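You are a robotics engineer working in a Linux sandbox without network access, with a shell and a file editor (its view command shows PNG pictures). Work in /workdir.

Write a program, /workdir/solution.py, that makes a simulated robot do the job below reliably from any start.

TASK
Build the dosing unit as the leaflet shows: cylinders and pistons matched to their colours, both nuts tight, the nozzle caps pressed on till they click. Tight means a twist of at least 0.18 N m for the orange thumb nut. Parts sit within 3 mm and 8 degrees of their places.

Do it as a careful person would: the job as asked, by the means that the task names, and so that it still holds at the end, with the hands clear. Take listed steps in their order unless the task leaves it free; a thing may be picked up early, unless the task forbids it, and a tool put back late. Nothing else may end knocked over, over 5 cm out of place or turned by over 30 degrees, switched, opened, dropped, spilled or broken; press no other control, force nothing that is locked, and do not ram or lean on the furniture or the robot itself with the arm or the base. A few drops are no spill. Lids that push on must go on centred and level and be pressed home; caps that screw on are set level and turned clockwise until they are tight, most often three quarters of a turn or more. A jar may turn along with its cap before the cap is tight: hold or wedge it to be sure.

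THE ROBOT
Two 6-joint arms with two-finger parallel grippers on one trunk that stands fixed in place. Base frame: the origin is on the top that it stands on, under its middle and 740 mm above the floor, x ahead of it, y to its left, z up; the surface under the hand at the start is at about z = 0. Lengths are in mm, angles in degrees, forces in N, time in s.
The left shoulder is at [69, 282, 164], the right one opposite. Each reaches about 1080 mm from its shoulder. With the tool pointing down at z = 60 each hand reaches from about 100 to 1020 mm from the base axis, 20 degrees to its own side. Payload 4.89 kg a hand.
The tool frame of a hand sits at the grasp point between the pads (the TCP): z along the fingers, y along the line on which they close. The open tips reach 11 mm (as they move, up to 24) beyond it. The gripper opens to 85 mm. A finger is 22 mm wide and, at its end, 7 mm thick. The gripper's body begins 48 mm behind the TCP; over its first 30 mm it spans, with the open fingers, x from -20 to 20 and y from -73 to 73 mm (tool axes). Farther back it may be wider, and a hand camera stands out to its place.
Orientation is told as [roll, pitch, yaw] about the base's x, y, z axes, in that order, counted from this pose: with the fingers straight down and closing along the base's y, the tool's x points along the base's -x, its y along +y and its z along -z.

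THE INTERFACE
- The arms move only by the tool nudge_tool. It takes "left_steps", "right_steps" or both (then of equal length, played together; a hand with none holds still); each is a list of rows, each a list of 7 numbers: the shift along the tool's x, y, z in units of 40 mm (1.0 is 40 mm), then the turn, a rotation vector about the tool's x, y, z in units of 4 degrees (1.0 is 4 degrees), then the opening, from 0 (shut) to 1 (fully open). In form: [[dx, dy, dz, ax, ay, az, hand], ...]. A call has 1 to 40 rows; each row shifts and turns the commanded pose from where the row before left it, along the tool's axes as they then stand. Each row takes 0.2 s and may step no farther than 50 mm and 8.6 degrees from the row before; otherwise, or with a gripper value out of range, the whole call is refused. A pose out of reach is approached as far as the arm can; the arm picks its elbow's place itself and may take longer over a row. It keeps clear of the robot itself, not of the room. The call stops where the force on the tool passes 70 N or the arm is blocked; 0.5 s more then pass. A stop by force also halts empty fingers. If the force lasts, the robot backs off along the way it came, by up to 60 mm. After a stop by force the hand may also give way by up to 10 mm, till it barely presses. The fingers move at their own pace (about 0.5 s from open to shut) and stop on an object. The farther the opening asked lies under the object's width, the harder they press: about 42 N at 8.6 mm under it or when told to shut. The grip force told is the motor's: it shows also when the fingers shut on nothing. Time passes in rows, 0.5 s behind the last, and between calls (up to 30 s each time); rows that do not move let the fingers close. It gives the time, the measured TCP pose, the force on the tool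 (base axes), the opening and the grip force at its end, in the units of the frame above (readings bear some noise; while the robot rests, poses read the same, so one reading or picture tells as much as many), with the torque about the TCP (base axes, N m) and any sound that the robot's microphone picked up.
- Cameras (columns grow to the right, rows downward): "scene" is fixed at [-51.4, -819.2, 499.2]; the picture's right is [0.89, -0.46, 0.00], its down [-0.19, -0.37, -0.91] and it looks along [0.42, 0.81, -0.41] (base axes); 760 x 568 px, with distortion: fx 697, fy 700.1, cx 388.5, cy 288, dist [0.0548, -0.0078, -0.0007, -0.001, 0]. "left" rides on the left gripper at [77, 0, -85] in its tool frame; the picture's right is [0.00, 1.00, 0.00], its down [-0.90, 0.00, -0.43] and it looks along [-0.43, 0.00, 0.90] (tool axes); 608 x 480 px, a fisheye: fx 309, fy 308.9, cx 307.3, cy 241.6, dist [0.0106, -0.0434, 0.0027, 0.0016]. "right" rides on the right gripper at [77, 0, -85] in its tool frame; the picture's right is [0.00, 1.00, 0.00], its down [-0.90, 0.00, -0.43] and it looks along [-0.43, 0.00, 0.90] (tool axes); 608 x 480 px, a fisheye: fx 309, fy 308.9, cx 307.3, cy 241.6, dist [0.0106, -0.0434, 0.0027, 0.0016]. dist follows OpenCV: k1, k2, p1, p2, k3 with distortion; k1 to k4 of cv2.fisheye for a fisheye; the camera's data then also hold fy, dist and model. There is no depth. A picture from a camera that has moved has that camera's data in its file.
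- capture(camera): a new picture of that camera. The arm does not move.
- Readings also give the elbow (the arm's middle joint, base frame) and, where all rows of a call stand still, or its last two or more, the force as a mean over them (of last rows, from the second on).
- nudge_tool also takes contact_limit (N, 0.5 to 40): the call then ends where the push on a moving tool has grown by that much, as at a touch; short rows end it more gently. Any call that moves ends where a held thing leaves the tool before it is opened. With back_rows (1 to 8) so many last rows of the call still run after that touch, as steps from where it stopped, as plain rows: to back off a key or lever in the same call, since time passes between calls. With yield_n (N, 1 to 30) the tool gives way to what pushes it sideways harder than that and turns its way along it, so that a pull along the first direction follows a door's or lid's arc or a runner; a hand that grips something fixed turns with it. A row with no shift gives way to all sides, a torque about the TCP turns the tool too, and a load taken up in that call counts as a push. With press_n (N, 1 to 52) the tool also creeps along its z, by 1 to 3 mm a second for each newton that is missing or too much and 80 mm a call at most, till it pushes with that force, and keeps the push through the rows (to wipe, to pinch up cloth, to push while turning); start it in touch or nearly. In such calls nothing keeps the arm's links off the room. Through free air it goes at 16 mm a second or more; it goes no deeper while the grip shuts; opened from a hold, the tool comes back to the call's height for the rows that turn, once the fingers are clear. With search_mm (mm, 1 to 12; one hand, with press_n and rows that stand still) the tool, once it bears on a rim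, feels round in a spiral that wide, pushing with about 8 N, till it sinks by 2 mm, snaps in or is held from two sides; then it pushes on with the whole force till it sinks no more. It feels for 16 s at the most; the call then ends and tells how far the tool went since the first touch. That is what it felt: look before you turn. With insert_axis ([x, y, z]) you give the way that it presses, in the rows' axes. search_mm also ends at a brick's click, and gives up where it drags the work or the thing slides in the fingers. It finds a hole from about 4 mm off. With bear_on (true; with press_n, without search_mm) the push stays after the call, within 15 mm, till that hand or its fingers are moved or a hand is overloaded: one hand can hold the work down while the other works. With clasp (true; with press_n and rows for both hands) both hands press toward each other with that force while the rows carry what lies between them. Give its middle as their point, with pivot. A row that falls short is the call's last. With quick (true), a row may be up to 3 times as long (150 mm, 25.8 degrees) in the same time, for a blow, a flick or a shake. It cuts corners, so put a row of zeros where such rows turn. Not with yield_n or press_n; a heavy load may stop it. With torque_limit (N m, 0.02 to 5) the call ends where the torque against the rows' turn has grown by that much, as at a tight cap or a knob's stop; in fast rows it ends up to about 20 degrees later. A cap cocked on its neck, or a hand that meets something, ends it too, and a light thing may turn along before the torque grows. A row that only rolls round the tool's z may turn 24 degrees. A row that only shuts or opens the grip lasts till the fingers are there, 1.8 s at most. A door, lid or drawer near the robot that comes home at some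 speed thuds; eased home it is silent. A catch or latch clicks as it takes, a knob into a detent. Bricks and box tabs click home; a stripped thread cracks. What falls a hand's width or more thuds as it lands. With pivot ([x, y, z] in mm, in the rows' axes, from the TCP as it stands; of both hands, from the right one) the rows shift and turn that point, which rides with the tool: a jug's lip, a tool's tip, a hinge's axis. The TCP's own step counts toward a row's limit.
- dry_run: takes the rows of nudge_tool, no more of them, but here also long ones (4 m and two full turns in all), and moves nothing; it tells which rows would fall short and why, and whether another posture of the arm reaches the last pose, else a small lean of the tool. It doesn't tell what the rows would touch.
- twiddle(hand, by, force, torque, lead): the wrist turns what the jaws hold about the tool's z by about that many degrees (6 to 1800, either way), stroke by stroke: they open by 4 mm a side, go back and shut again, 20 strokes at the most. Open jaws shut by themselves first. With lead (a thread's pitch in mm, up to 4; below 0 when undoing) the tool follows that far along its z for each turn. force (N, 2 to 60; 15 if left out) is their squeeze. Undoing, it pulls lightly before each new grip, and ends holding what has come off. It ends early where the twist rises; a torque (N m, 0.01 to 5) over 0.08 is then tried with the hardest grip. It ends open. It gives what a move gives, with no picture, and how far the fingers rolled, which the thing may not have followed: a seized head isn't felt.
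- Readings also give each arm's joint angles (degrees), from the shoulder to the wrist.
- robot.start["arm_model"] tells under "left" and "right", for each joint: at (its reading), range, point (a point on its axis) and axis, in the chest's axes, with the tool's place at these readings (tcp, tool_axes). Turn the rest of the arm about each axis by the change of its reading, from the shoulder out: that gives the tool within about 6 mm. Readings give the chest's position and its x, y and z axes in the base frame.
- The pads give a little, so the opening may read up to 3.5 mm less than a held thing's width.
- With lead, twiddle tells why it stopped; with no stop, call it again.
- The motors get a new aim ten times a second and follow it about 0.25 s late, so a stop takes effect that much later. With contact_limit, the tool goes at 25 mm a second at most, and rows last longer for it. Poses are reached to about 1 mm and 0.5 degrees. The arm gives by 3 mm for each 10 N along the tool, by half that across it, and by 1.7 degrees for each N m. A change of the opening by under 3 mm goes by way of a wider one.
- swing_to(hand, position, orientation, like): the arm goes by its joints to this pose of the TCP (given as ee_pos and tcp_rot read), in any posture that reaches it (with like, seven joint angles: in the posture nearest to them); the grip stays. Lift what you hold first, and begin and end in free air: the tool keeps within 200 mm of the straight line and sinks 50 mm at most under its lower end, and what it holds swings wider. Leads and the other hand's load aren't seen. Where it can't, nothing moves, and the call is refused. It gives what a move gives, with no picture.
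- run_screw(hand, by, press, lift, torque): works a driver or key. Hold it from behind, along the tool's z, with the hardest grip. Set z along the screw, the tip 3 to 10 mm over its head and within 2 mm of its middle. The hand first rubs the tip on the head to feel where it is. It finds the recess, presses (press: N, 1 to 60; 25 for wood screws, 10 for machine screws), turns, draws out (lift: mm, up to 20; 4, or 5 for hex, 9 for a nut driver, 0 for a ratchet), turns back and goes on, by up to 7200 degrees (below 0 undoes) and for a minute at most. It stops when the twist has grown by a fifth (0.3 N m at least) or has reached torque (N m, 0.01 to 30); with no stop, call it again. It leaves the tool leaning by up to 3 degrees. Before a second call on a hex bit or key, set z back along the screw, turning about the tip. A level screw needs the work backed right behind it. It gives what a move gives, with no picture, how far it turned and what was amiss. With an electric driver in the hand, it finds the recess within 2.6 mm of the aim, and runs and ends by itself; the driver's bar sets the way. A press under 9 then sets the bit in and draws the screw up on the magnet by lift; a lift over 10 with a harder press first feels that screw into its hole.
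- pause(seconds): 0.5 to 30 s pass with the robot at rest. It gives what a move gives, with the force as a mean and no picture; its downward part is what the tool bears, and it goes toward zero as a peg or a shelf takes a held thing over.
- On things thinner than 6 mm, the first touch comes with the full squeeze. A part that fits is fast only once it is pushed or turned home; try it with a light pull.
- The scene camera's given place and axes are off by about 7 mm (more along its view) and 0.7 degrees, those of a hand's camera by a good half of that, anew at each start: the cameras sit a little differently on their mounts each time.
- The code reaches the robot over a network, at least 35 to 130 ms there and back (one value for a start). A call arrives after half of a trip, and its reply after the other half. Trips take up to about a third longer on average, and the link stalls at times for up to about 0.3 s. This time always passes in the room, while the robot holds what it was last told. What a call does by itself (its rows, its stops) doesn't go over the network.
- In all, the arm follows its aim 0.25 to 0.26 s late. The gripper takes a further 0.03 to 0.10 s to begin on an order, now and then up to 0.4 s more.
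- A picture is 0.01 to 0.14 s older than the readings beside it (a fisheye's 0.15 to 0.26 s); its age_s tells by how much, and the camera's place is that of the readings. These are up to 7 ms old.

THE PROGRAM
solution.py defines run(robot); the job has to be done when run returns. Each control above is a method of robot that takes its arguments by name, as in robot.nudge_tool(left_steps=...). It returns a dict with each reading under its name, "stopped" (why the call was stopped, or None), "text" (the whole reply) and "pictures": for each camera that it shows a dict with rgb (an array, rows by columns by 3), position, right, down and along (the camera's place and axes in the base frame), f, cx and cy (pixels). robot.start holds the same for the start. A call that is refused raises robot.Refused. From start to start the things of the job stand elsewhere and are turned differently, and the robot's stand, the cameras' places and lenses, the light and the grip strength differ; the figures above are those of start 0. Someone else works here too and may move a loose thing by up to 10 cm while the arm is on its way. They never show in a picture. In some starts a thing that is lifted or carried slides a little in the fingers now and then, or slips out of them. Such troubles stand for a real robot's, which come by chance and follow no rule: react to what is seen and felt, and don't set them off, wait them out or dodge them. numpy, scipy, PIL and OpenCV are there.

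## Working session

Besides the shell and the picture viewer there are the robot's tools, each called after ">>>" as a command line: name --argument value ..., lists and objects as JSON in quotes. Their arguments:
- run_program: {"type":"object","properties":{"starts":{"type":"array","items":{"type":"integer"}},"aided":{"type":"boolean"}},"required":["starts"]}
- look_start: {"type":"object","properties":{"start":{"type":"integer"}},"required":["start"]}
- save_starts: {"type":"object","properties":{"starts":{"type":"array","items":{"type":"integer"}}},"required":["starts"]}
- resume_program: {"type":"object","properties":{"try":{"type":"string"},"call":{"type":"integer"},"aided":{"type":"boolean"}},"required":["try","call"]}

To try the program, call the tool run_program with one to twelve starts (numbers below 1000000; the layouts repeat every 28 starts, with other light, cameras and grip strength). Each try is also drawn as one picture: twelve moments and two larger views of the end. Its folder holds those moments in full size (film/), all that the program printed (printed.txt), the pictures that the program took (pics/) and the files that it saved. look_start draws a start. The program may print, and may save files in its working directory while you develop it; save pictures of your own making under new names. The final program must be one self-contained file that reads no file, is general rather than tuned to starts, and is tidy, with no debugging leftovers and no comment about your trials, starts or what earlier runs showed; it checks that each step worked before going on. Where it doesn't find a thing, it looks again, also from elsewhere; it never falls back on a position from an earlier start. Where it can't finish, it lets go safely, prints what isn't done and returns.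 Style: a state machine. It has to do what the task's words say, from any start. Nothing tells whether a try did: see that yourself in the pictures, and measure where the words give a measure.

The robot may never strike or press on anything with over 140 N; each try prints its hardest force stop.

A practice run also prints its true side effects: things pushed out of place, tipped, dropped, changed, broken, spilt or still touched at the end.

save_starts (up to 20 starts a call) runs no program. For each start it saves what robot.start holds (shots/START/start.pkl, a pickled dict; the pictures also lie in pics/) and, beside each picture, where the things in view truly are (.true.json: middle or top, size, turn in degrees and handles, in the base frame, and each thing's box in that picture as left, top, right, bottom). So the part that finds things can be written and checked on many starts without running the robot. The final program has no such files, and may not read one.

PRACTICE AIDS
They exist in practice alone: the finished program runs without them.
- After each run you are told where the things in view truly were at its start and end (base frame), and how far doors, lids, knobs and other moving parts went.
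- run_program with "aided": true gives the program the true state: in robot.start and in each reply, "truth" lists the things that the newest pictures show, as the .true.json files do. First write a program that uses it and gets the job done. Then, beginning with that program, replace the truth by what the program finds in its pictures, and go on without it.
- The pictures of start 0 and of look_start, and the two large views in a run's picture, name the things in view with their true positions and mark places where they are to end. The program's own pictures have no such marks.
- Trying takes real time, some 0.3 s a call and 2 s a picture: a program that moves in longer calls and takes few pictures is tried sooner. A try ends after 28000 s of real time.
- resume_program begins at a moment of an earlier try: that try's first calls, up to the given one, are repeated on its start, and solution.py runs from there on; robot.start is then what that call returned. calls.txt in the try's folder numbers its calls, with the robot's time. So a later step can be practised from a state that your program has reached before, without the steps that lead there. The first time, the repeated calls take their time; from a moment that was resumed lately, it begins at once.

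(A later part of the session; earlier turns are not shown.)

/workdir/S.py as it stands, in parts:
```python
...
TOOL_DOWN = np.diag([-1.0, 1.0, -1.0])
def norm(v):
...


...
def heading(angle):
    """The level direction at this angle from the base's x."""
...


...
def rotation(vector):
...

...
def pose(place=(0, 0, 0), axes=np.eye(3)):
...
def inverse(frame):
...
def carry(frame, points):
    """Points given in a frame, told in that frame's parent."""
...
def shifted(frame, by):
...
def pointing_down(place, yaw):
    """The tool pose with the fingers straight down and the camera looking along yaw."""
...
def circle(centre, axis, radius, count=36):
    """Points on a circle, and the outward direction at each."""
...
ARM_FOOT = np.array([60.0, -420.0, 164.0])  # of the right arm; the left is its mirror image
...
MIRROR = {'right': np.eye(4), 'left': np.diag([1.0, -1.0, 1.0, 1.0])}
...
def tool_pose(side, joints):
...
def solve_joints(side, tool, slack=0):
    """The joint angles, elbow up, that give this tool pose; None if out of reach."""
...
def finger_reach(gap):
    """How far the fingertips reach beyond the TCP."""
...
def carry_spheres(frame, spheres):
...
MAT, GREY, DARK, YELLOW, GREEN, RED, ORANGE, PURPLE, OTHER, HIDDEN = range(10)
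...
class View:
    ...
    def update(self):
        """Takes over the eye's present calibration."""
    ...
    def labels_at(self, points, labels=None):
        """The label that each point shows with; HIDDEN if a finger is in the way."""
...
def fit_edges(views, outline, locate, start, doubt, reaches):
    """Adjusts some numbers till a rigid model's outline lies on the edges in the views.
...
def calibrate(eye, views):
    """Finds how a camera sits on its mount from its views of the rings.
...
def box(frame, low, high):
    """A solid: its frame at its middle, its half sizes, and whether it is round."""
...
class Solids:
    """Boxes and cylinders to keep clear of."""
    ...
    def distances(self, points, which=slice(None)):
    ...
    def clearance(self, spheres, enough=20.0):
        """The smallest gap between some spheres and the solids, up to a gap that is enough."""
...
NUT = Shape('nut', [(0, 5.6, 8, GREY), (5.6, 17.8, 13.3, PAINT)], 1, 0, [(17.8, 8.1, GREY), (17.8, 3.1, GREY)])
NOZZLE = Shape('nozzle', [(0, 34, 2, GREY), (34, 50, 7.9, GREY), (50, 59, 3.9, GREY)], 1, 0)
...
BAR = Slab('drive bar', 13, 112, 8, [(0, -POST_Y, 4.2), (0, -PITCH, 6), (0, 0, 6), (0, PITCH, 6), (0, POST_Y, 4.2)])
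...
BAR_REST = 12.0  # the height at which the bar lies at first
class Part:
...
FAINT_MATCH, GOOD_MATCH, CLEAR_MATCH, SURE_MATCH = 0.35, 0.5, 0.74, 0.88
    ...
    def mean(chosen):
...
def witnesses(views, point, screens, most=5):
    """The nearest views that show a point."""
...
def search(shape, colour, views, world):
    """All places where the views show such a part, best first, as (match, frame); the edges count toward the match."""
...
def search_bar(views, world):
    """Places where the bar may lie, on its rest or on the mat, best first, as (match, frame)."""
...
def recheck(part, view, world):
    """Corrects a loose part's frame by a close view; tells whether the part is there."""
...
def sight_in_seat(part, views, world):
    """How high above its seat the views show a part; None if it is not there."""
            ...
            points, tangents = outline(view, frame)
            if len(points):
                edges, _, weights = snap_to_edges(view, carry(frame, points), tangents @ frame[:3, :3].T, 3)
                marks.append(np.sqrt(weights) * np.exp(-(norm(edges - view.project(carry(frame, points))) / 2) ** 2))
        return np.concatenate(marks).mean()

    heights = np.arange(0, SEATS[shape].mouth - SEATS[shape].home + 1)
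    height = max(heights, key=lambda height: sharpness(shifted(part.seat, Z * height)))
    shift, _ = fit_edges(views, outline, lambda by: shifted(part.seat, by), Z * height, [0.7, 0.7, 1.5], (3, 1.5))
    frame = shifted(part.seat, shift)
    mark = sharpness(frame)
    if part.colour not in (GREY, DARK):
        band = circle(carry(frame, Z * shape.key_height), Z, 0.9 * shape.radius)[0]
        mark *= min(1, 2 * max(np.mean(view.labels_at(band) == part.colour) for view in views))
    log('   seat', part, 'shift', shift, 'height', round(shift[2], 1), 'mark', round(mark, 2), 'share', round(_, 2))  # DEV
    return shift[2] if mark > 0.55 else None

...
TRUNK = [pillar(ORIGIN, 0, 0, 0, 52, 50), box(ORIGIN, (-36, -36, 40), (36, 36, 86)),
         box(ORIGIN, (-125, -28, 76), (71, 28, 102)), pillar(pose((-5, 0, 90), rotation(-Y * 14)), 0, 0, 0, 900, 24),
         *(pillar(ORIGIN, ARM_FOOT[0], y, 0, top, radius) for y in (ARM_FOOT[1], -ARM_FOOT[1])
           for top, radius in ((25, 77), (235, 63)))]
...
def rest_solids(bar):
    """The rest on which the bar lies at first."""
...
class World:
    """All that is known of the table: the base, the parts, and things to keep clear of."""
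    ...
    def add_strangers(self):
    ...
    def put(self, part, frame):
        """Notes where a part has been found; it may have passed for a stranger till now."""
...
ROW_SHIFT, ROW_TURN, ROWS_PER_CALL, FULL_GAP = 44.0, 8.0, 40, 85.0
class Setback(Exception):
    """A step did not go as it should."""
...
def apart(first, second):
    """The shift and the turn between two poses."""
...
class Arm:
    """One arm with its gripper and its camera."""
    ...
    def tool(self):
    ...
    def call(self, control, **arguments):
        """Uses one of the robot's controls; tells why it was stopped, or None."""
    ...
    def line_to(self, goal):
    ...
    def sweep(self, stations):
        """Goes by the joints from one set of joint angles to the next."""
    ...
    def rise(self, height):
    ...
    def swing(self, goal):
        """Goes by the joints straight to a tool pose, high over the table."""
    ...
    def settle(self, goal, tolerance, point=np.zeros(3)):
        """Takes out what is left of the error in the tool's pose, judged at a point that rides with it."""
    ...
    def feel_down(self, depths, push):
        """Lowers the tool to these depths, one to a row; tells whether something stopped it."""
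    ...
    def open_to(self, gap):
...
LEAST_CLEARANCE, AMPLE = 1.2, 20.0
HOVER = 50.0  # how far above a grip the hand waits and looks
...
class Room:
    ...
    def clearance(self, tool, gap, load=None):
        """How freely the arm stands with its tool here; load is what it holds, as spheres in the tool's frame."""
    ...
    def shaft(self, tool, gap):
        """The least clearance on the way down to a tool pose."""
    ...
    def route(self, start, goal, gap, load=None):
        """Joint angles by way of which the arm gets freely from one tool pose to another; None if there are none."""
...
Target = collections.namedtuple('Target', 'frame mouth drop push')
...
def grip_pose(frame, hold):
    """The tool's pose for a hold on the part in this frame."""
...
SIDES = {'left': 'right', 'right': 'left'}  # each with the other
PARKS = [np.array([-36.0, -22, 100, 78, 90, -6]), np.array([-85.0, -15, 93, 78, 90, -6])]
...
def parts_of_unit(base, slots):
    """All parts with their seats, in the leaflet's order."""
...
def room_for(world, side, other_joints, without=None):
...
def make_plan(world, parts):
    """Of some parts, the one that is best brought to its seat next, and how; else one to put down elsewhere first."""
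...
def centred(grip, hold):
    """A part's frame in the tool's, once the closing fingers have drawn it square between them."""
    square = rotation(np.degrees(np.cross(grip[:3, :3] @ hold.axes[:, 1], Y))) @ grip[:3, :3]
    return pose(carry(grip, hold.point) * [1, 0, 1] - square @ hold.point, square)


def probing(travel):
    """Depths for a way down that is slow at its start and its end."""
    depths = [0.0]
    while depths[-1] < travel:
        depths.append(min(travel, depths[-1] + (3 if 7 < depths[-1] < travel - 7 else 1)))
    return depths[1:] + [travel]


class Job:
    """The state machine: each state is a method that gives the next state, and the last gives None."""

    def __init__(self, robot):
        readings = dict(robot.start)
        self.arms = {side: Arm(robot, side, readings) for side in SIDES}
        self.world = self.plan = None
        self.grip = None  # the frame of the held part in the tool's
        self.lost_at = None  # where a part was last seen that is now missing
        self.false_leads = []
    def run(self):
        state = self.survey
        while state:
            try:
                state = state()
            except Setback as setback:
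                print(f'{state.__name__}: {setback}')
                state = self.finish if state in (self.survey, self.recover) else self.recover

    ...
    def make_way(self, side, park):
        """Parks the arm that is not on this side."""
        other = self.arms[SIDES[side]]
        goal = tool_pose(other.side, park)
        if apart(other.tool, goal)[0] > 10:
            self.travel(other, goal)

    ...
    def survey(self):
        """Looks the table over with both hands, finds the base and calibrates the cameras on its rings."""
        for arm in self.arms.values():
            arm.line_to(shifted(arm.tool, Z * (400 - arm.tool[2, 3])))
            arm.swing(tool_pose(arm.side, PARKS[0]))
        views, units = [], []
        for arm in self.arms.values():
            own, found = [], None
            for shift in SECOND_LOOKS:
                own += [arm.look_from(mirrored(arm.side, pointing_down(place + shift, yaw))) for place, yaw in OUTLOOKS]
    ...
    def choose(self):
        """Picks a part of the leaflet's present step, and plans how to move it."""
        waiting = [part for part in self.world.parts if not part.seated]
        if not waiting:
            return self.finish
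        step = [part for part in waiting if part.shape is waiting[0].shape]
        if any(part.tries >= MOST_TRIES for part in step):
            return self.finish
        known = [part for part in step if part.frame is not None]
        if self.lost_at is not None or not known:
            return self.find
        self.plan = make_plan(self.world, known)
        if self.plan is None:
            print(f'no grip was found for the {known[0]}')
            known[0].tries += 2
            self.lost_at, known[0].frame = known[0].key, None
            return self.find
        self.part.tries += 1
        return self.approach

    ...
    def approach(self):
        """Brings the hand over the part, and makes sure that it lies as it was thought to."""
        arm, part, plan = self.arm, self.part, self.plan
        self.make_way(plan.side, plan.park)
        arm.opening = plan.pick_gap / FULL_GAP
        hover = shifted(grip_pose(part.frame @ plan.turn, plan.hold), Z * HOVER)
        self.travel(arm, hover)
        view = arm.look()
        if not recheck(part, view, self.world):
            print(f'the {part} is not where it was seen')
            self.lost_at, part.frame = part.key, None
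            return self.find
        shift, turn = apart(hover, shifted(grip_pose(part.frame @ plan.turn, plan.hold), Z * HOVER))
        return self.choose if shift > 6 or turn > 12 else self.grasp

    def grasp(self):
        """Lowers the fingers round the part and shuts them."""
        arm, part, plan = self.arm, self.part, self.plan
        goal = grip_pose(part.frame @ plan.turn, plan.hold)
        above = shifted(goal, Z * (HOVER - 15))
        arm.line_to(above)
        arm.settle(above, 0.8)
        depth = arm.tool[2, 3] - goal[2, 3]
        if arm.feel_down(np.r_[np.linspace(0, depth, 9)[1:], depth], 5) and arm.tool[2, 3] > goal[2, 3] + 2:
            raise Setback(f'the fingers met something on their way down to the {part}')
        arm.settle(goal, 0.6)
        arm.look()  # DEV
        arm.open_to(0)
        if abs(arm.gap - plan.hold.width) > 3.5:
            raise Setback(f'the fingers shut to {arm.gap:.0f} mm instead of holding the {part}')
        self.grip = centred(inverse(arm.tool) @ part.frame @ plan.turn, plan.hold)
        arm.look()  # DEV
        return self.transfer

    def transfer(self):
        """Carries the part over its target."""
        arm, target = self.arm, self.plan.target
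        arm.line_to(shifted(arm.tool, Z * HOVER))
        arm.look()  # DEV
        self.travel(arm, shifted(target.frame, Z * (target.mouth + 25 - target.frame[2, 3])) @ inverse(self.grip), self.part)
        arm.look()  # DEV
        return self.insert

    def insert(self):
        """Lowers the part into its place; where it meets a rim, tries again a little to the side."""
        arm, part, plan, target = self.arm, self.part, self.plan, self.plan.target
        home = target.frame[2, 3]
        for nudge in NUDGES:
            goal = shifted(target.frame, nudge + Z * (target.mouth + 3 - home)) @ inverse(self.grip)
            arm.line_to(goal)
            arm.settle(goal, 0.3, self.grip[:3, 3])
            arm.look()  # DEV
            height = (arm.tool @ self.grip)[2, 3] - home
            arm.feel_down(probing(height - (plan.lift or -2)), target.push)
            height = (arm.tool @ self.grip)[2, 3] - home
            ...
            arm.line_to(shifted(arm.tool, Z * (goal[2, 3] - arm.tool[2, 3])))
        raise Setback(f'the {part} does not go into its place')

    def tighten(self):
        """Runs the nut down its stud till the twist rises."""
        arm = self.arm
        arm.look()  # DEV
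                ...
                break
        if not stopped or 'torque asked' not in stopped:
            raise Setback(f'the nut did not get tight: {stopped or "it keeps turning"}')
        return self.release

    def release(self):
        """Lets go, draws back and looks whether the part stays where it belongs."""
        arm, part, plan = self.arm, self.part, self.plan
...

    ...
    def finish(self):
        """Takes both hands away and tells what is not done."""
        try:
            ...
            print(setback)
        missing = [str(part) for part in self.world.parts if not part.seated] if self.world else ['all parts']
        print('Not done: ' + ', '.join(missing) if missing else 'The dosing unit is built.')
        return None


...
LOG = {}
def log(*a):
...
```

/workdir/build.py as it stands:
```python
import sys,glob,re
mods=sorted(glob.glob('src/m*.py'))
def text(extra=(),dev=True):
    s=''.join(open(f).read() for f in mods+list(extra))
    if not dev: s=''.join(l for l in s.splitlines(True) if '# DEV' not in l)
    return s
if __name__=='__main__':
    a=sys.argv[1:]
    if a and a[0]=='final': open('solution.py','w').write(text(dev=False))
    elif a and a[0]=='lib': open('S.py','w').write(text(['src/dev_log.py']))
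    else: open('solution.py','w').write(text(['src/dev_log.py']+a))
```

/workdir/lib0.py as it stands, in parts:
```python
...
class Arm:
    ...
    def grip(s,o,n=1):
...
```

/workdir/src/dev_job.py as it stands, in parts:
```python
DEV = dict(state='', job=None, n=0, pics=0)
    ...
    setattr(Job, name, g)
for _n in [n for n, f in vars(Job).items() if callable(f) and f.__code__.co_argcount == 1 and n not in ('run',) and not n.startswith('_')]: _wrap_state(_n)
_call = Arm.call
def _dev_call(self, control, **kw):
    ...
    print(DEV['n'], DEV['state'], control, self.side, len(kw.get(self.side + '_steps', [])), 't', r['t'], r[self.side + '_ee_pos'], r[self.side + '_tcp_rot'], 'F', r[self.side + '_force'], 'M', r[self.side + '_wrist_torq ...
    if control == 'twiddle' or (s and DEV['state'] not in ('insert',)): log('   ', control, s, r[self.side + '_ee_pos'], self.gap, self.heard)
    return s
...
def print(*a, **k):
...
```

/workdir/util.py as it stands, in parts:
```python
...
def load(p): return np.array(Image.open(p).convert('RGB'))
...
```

```bash
cd /workdir && python3 - <<'E'
p='src/m4_finding.py'; s=open(p).read()
a=s.index("    shift, _ = fit_edges(views, outline")
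s=s[:a]+'''    shift, share = fit_edges(views, outline, lambda by: shifted(part.seat, by), Z * height, [0.7, 0.7, 1.5], (3, 1.5))
    band = circle(carry(part.seat, shift + Z * shape.key_height), Z, 0.9 * shape.radius)[0]
    painted = part.colour in (GREY, DARK) or any(np.mean(view.labels_at(band) == part.colour) > 0.2 for view in views)
    log('   seat', part, 'shift', shift, 'share', round(share, 2), painted)  # DEV
    return shift[2] if painted and share > (0.58 if part.colour in (GREY, DARK) else 0.5) else None
'''
open(p,'w').write(s)
E
cat > src/m8_job.py <<'E'


# ---------------------------------------------------------------- the job

OUTLOOKS = [((330, -370, 330), 0), ((470, -340, 330), 0), ((470, -110, 330), 0), ((290, -90, 330), 0),
            ((210, -150, 330), -120)]  # of the right hand: place and yaw
RING_LOOKS = [((0, 0, 240), -90, 0), ((0, 0, 150), -90, 0), ((-10, 0, 140), 0, 0), ((0, 0, 150), 90, 0),
              ((-80, 0, 190), 0, 30), ((-80, 0, 330), 0, 0)]  # from the middle ring: place, yaw and tilt
SECOND_LOOKS = [np.array(shift) for shift in ((0.0, 0, 0), (-35, 30, 10), (25, -35, 20))]
NUDGES = [np.zeros(3)] * 2 + [size * heading(turn) for size, step in ((1.5, 90), (3, 60)) for turn in range(0, 360, step)]
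MOST_TRIES = 8
NUT_TWIST, THREAD_PITCH = 0.3, 1.0


def mirrored(side, frame):
    return MIRROR[side] @ frame @ MIRROR[side]


def centred(grip, hold):
    """A part's frame in the tool's, once the closing fingers have drawn it square between them."""
    square = rotation(np.degrees(np.cross(grip[:3, :3] @ hold.axes[:, 1], Y))) @ grip[:3, :3]
    return pose(carry(grip, hold.point) * [1, 0, 1] - square @ hold.point, square)


def probing(travel):
    """Depths for a way down that is slow at its start and its end."""
    depths = [0.0]
    while depths[-1] < travel:
        depths.append(min(travel, depths[-1] + (3 if 10 < depths[-1] < travel - 7 else 1.2)))
    return depths[1:] + [travel]


class Job:
    """The state machine: each state is a method that gives the next state, and the last gives None."""

    def __init__(self, robot):
        readings = dict(robot.start)
        self.arms = {side: Arm(robot, side, readings) for side in SIDES}
        self.world = self.plan = None
        self.grip = None  # the frame of the held part in the tool's
        self.source = None  # where the held part was taken from
        self.hunches = []  # (part, place): where a missing part was last seen, or half seen
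        self.examined = []  # places that have had a close look
        self.tours = collections.Counter()  # how often the table was searched for each shape

    def run(self):
        state = self.survey
        while state:
            try:
                state = state()
            except Setback as setback:
                print(f'{state.__name__}: {setback}')
                state = self.finish if state in (self.survey, self.let_go) else self.recover

    # ------------------------------------------------------------ what several states share

    @property
    def arm(self):
        return self.arms[self.plan.side]

    @property
    def part(self):
        return self.plan.part

    @property
    def step(self):
        """The parts that are left of the leaflet's present step."""
        waiting = [part for part in self.world.parts if not part.seated]
        return [part for part in waiting if part.shape is waiting[0].shape]

    @property
    def pick_pose(self):
        return grip_pose(self.part.frame @ self.plan.turn, self.plan.hold)

    @property
    def height(self):
        """How far the held part is above its target."""
        return (self.arm.tool @ self.grip)[2, 3] - self.plan.target.frame[2, 3]

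    @property
    def bound_for_seat(self):
        return norm(self.plan.target.frame[:3, 3] - self.part.seat[:3, 3]) < 1

    def room(self, arm, without=None):
        other = self.arms[SIDES[arm.side]]
        return room_for(self.world, arm.side, solve_joints(other.side, other.tool, slack=180), without)

    def travel(self, arm, goal, load=None):
        """Takes an arm to a tool pose, clear of all that is known; tells whether there was a way."""
        spheres = None if load is None else carry_spheres(self.grip, load.shape.spheres)
        stations = self.room(arm, load).route(arm.aim, goal, max(arm.gap, arm.opening * FULL_GAP), spheres)
        if stations:
            arm.sweep(stations)
        return bool(stations)

    def make_way(self, side, park=PARKS[0]):
        """Parks the arm that is not on this side."""
        other = self.arms[SIDES[side]]
        goal = tool_pose(other.side, park)
        if apart(other.tool, goal)[0] > 10 and not self.travel(other, goal):
            raise Setback(f'the {other.side} arm has no free way to its resting place')

    def look_from(self, side, goals):
        """A list with the view from the first of some tool poses that an arm can get to; empty if there is none."""
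        arm, room = self.arms[side], room_for(self.world, side, PARKS[0])
        for goal in goals:
            if room.clearance(goal, FULL_GAP) > 10:
                self.make_way(side)
                arm.opening = 1.0
                if self.travel(arm, goal):
                    return [arm.look()]
        return []

    def look_round(self, place):
        """Close views of a place from a few sides."""
        views = []
        for side in sorted(SIDES, key=lambda side: norm(place - carry(MIRROR[side], ARM_FOOT))):
            for yaw in (-70, 0, 70, 130, -130):
                if len(views) < 3:
                    views += self.look_from(side, [pointing_down(place * [1, 1, 0] - back * heading(yaw) + Z * height, yaw)
                                                   for height in (150, 210, 280) for back in (10, 70)])
        return views

    def take_stock(self, views, wanted, enough=CLEAR_MATCH):
        """Gives a frame to each of some missing parts that the views show, and notes what they only hint at."""
        world, leads = self.world, {}
        for part in sorted(wanted, key=lambda part: part.shape is NOZZLE):
            kind = part.shape, part.colour
            if kind not in leads:
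                leads[kind] = search_bar(views, world) if part.shape is BAR else search(*kind, views, world)
            taken = Solids(TRUNK + [solid for other in world.parts for solid in other.solids])
            for mark, frame in leads[kind]:
                key = carry(frame, Z * part.shape.key_height)
                if taken.distances(key[None]).min() < 0.6 * part.shape.radius:
                    continue
                log('   lead', part, round(mark, 2), key, frame[:3, 2])  # DEV
                if mark > enough:
                    world.put(part, frame)
                    break
                known = self.examined + [place for _, place in self.hunches]
                if mark > FAINT_MATCH and all(norm(key - place) > 40 for place in known):
                    self.hunches.append((part, key))

    def lose(self, part, place):
        part.frame = None
        self.hunches.insert(0, (part, place))

    def judge_seat(self, part, views, fastened):
        """Notes whether the views show a part home in its seat, or part of the way in."""
        height = sight_in_seat(part, views, self.world)
        if height is not None:
            part.frame = shifted(part.seat, Z * max(0, height))
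            part.seated = height < 2.5 and (fastened or part.shape is not NUT)
        return height is not None

    # ------------------------------------------------------------ the states

    def survey(self):
        """Looks the table over with both hands, finds the base and calibrates the cameras on its rings."""
        for arm in self.arms.values():
            arm.rise(400 - arm.tool[2, 3])
            arm.swing(tool_pose(arm.side, PARKS[0]))
        views = []
        for arm in self.arms.values():
            own, found = [], None
            for shift in SECOND_LOOKS:
                own += [arm.look_from(mirrored(arm.side, pointing_down(place + shift, yaw))) for place, yaw in OUTLOOKS]
                rings = [numbers for numbers, _ in filter(None, map(find_rings, own))]
                if rings:
                    centre = pose(np.median(rings, axis=0)[:3])
                    for place, yaw, tilt in RING_LOOKS:
                        look = pose(place + shift / 3, rotation(Z * yaw) @ rotation(-Y * tilt) @ TOOL_DOWN)
                        own.append(arm.look_from(centre @ mirrored(arm.side, look)))
                    found = calibrate(arm.eye, own)
                if found:
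                    break
            arm.swing(tool_pose(arm.side, PARKS[0]))
            if not found:
                raise Setback('the base with its three rings was not found')
            views += own
        for view in views:
            view.update()
        world = self.world = World(found[0], views)
        world.parts = parts_of_unit(*found)
        self.take_stock(views, world.parts)
        for part in world.parts:
            if part.shape is BAR and part.frame is not None and part.frame[2, 3] > BAR_REST / 2:
                world.fixtures += rest_solids(part.frame)
        world.add_strangers()
        return self.choose

    def choose(self):
        """Picks a part of the leaflet's present step, and plans how to move it."""
        self.plan = None
        if not self.step or any(part.tries >= MOST_TRIES for part in self.step):
            return self.finish
        known = [part for part in self.step if part.frame is not None]
        if len(known) < len(self.step) and self.tours[self.step[0].shape] < len(SECOND_LOOKS):
            return self.find
        if not known:
            print(f'the {self.step[0]} was not found')
            return self.finish
        self.plan = make_plan(self.world, known)
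        if self.plan is None:
            print(f'no grip was found for the {known[0]}')
            known[0].tries += 2
            known[0].bumps = []
            self.lose(known[0], known[0].key)
            return self.find
        self.part.tries += 1
        return self.approach

    def find(self):
        """Looks for the step's missing parts: closely where there is a hunch, else all over the table."""
        wanted = [part for part in self.step if part.frame is None]
        hunches = [hunch for hunch in self.hunches if any(hunch[0].shape is part.shape and hunch[0].colour == part.colour for part in wanted)]
        if hunches:
            self.hunches = [hunch for hunch in self.hunches if hunch is not hunches[0]]
            self.examined.append(hunches[0][1])
            views = self.look_round(hunches[0][1])
        else:
            shift = SECOND_LOOKS[-1 - self.tours[wanted[0].shape] % len(SECOND_LOOKS)]
            self.tours[wanted[0].shape] += 1
            views = [view for side in SIDES for place, yaw in OUTLOOKS
                     for view in self.look_from(side, [mirrored(side, pointing_down(place + shift, yaw))])]
        for part in wanted:
            near = witnesses(views, carry(part.seat, Z * part.shape.length), self.world.screens, most=3)
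            if part.tries and near:
                self.judge_seat(part, near, fastened=False)
        self.take_stock(views, [part for part in wanted if part.frame is None])
        return self.choose

    def approach(self):
        """Brings the hand over the part, and makes sure that it lies as it was thought to."""
        arm, part, plan = self.arm, self.part, self.plan
        self.make_way(plan.side, plan.park)
        arm.opening = plan.pick_gap / FULL_GAP
        planned = self.pick_pose
        if not self.travel(arm, shifted(planned, Z * HOVER)):
            raise Setback(f'the {arm.side} arm has no free way to the {part}')
        view = arm.look()
        if norm(part.frame[:2, 3] - part.seat[:2, 3]) < 1:
            return self.grasp
        if not recheck(part, view, self.world):
            print(f'the {part} is not where it was seen')
            self.lose(part, part.key)
            self.take_stock([view], [part], SURE_MATCH)
            return self.choose
        shift, turn = apart(planned, self.pick_pose)
        if turn > 15 or shift > 15 or self.room(arm, part).shaft(self.pick_pose, plan.pick_gap) < LEAST_CLEARANCE / 2:
            return self.choose
        return self.grasp

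    def grasp(self):
        """Lowers the fingers round the part and shuts them."""
        arm, part, plan, goal = self.arm, self.part, self.plan, self.pick_pose
        above = shifted(goal, Z * (HOVER - 15))
        arm.line_to(above)
        arm.settle(above, 1.2)
        if arm.feel_down(np.linspace(0, HOVER - 15, 10)[1:], 5) and arm.tool[2, 3] > goal[2, 3] + 2:
            part.bumps += [box(arm.tool @ pose((0, side * (arm.gap / 2 + 3.5), finger_reach(arm.gap))), (-8, -3, -3), (8, 3, 3))
                           for side in (1, -1)]
            raise Setback(f'the fingers met something on their way down to the {part}')
        arm.settle(goal, 1.3)
        arm.open_to(0)
        if abs(arm.gap - plan.hold.width) > 3:
            raise Setback(f'the fingers shut to {arm.gap:.0f} mm instead of holding the {part}')
        self.grip = centred(inverse(arm.tool) @ part.frame @ plan.turn, plan.hold)
        self.source = arm.tool @ self.grip
        arm.look()  # DEV
        return self.insert if norm(self.source[:2, 3] - plan.target.frame[:2, 3]) < 3 else self.transfer

    def transfer(self):
        """Carries the part over its target."""
        arm, target = self.arm, self.plan.target
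        arm.rise(HOVER)
        over = shifted(target.frame, Z * (target.mouth + 25 - target.frame[2, 3])) @ inverse(self.grip)
        if not self.travel(arm, over, self.part):
            raise Setback(f'there is no free way to carry the {self.part}')
        arm.look()  # DEV
        return self.insert

    def insert(self):
        """Lowers the part into its place; where it meets a rim, tries again a little to the side."""
        arm, part, plan, target = self.arm, self.part, self.plan, self.plan.target
        entry = target.mouth + 3 - target.frame[2, 3]
        for number, nudge in enumerate(NUDGES):
            if number or self.height > entry:
                goal = shifted(target.frame, nudge + Z * entry) @ inverse(self.grip)
                arm.line_to(goal)
                arm.settle(goal, 0.9, self.grip[:3, 3])
            arm.feel_down(probing(self.height - (plan.lift or -2.5)), target.push)
            log('insert', part, 'nudge', nudge, 'height', round(self.height, 1), 'lift', plan.lift, 'off', (arm.tool @ self.grip)[:2, 3] - target.frame[:2, 3], arm.heard)  # DEV
            if self.bound_for_seat and part.shape is NUT:
                if self.height < 7:
                    return self.tighten
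            elif self.height < plan.lift + 2.5 or 'snap' in arm.heard or not self.bound_for_seat:
                return self.release
            arm.look()  # DEV
            arm.rise(entry - self.height)
        raise Setback(f'the {part} does not go into its place')

    def tighten(self):
        """Runs the nut down its stud till the twist rises."""
        arm, home = self.arm, self.plan.target.frame @ inverse(self.grip)
        for _ in range(6):
            stopped = arm.call('twiddle', hand=arm.side, by=1800, force=15, torque=NUT_TWIST, lead=THREAD_PITCH)
            arm.opening = arm.gap / FULL_GAP
            if stopped:
                break
            arm.line_to(pose(home[:3, 3] + Z * max(1.5, self.height), arm.tool[:3, :3]))
        if not stopped or 'torque asked' not in stopped:
            raise Setback(f'the nut did not get tight: {stopped or "it keeps turning"}')
        return self.release

    def release(self):
        """Lets go, draws back and looks whether the part stays where it belongs."""
        arm, part, plan = self.arm, self.part, self.plan
        arm.open_to(plan.place_gap)
        self.grip, part.frame, part.bumps = None, plan.target.frame, []
        arm.rise(HOVER)
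        view = arm.look()
        if not self.bound_for_seat:
            if not recheck(part, view, self.world):
                self.lose(part, part.key)
                self.take_stock([view], [part], SURE_MATCH)
        elif not self.judge_seat(part, [view], fastened=True) or not part.seated:
            place = part.key
            if not self.judge_seat(part, self.look_round(place), fastened=True):
                print(f'the {part} did not stay in its place')
                self.lose(part, place)
        return self.choose

    def recover(self):
        """After a setback: takes a part that is still held back to where it came from."""
        if self.plan is None:
            self.step[0].tries += 2
            return self.choose
        plan = self.plan
        self.arm.look()  # DEV
        self.part.failed.append((plan.side, id(plan.hold)))
        held = self.grip is not None and abs(self.arm.gap - plan.hold.width) < 3 and self.arm.opening == 0
        if held and norm(self.source[:2, 3] - plan.target.frame[:2, 3]) > 3:
            self.plan = plan._replace(target=Target(self.source, self.source[2, 3], 0, 4), lift=0, place_gap=plan.pick_gap)
            return self.transfer
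        return self.let_go

    def let_go(self):
        """Opens the hand, draws it back, and notes that the part has to be looked for."""
        arm, part = self.arm, self.part
        place = part.key if self.grip is None and part.frame is not None else arm.tool[:3, 3]
        if self.grip is not None and abs(arm.gap - self.plan.hold.width) < 3:
            arm.feel_down(np.arange(4, arm.tool[2, 3], 4.0), 4)
        arm.open_to(self.plan.pick_gap)
        self.grip = None
        self.lose(part, place)
        arm.rise(HOVER)
        return self.choose

    def finish(self):
        """Takes both hands away and tells what is not done."""
        for side in SIDES if self.world else ():
            try:
                self.make_way(side)
            except Setback as setback:
                print(setback)
        left = [str(part) for part in self.world.parts if not part.seated] if self.world else ['all parts']
        print('Not done: ' + ', '.join(left) if left else 'The dosing unit is built.')
        return None


def run(robot):
    Job(robot).run()
E
python3 - <<'E'
p='/workdir/src/dev_job.py'; s=open(p).read()
s=s.replace("if control == 'twiddle' or (s and DEV['state'] not in ('insert',)): log('   ', control, s, r[self.side + '_ee_pos'], self.gap, self.heard)","if control == 'twiddle' or (s and (DEV['state'] != 'insert' or 'as much as was asked' not in s)): log('   ', DEV['n'], control, s and s[:110], r[self.side + '_ee_pos'], self.gap, self.heard)\n    if control == 'twiddle': print(r['text'], file=LOG['calls'])")
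s=s.replace("and n not in ('run',)","and n not in ('run', 'make_way')")
open(p,'w').write(s)
E
python3 build.py lib && python3 build.py src/dev_job.py && python3 -c "import solution" && cat > t_j.py <<'E'
import S,sys,time
from S import *
from dv import *
V,U=survey(S,sys.argv[1]); j=Job.__new__(Job); j.hunches=[]; j.examined=[]; w=j.world=World(U['right'][0],V); w.parts=parts_of_unit(*U['right'])
t=time.time(); j.take_stock(V,w.parts); print(time.time()-t,[(str(p),k.round()) for p,k in j.hunches])
E
python3 t_j.py 012_start2825 | tail -14
```

```text
      bar lead 0 0.87 0.3 [238.3   60.04   7.4 ]
   lead drive bar 1.09 [236.04  60.54  16.25] [ 0. -0.  1.]
   lead nut 1.18 [437.77 334.41  11.7 ] [0. 0. 1.]
   lead nut 1.13 [502.27 373.33  11.7 ] [ 0. -0.  1.]
   lead cap 1.2 [405.29 268.49   7.8 ] [ 0. -0.  1.]
   lead cap 1.16 [ 324.46 -232.3     7.8 ] [0. 0. 1.]
   lead cap 1.15 [ 318.27 -268.67    7.8 ] [0. 0. 1.]
   lead nozzle 1.04 [305.23 -81.78   7.9 ] [0.95 0.31 0.  ]
   lead nozzle 0.82 [324.81  10.8    7.9 ] [ 0.18 -0.98  0.  ]
   lead nozzle 0.49 [358.22 -86.1    7.9 ] [-0.98 -0.22  0.  ]
   lead nozzle 0.48 [ 496.72 -370.82    7.9 ] [-0.17  0.99  0.  ]
   lead nozzle 0.44 [356.83 -87.48  15.17] [-0.54 -0.41 -0.74]
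   lead nozzle 0.44 [355.59 -83.74  16.27] [ 0.31 -0.46 -0.83]
46.69287967681885 [('nozzle', array([358., -86.,   8.])), ('nozzle', array([ 497., -371.,    8.]))]
```

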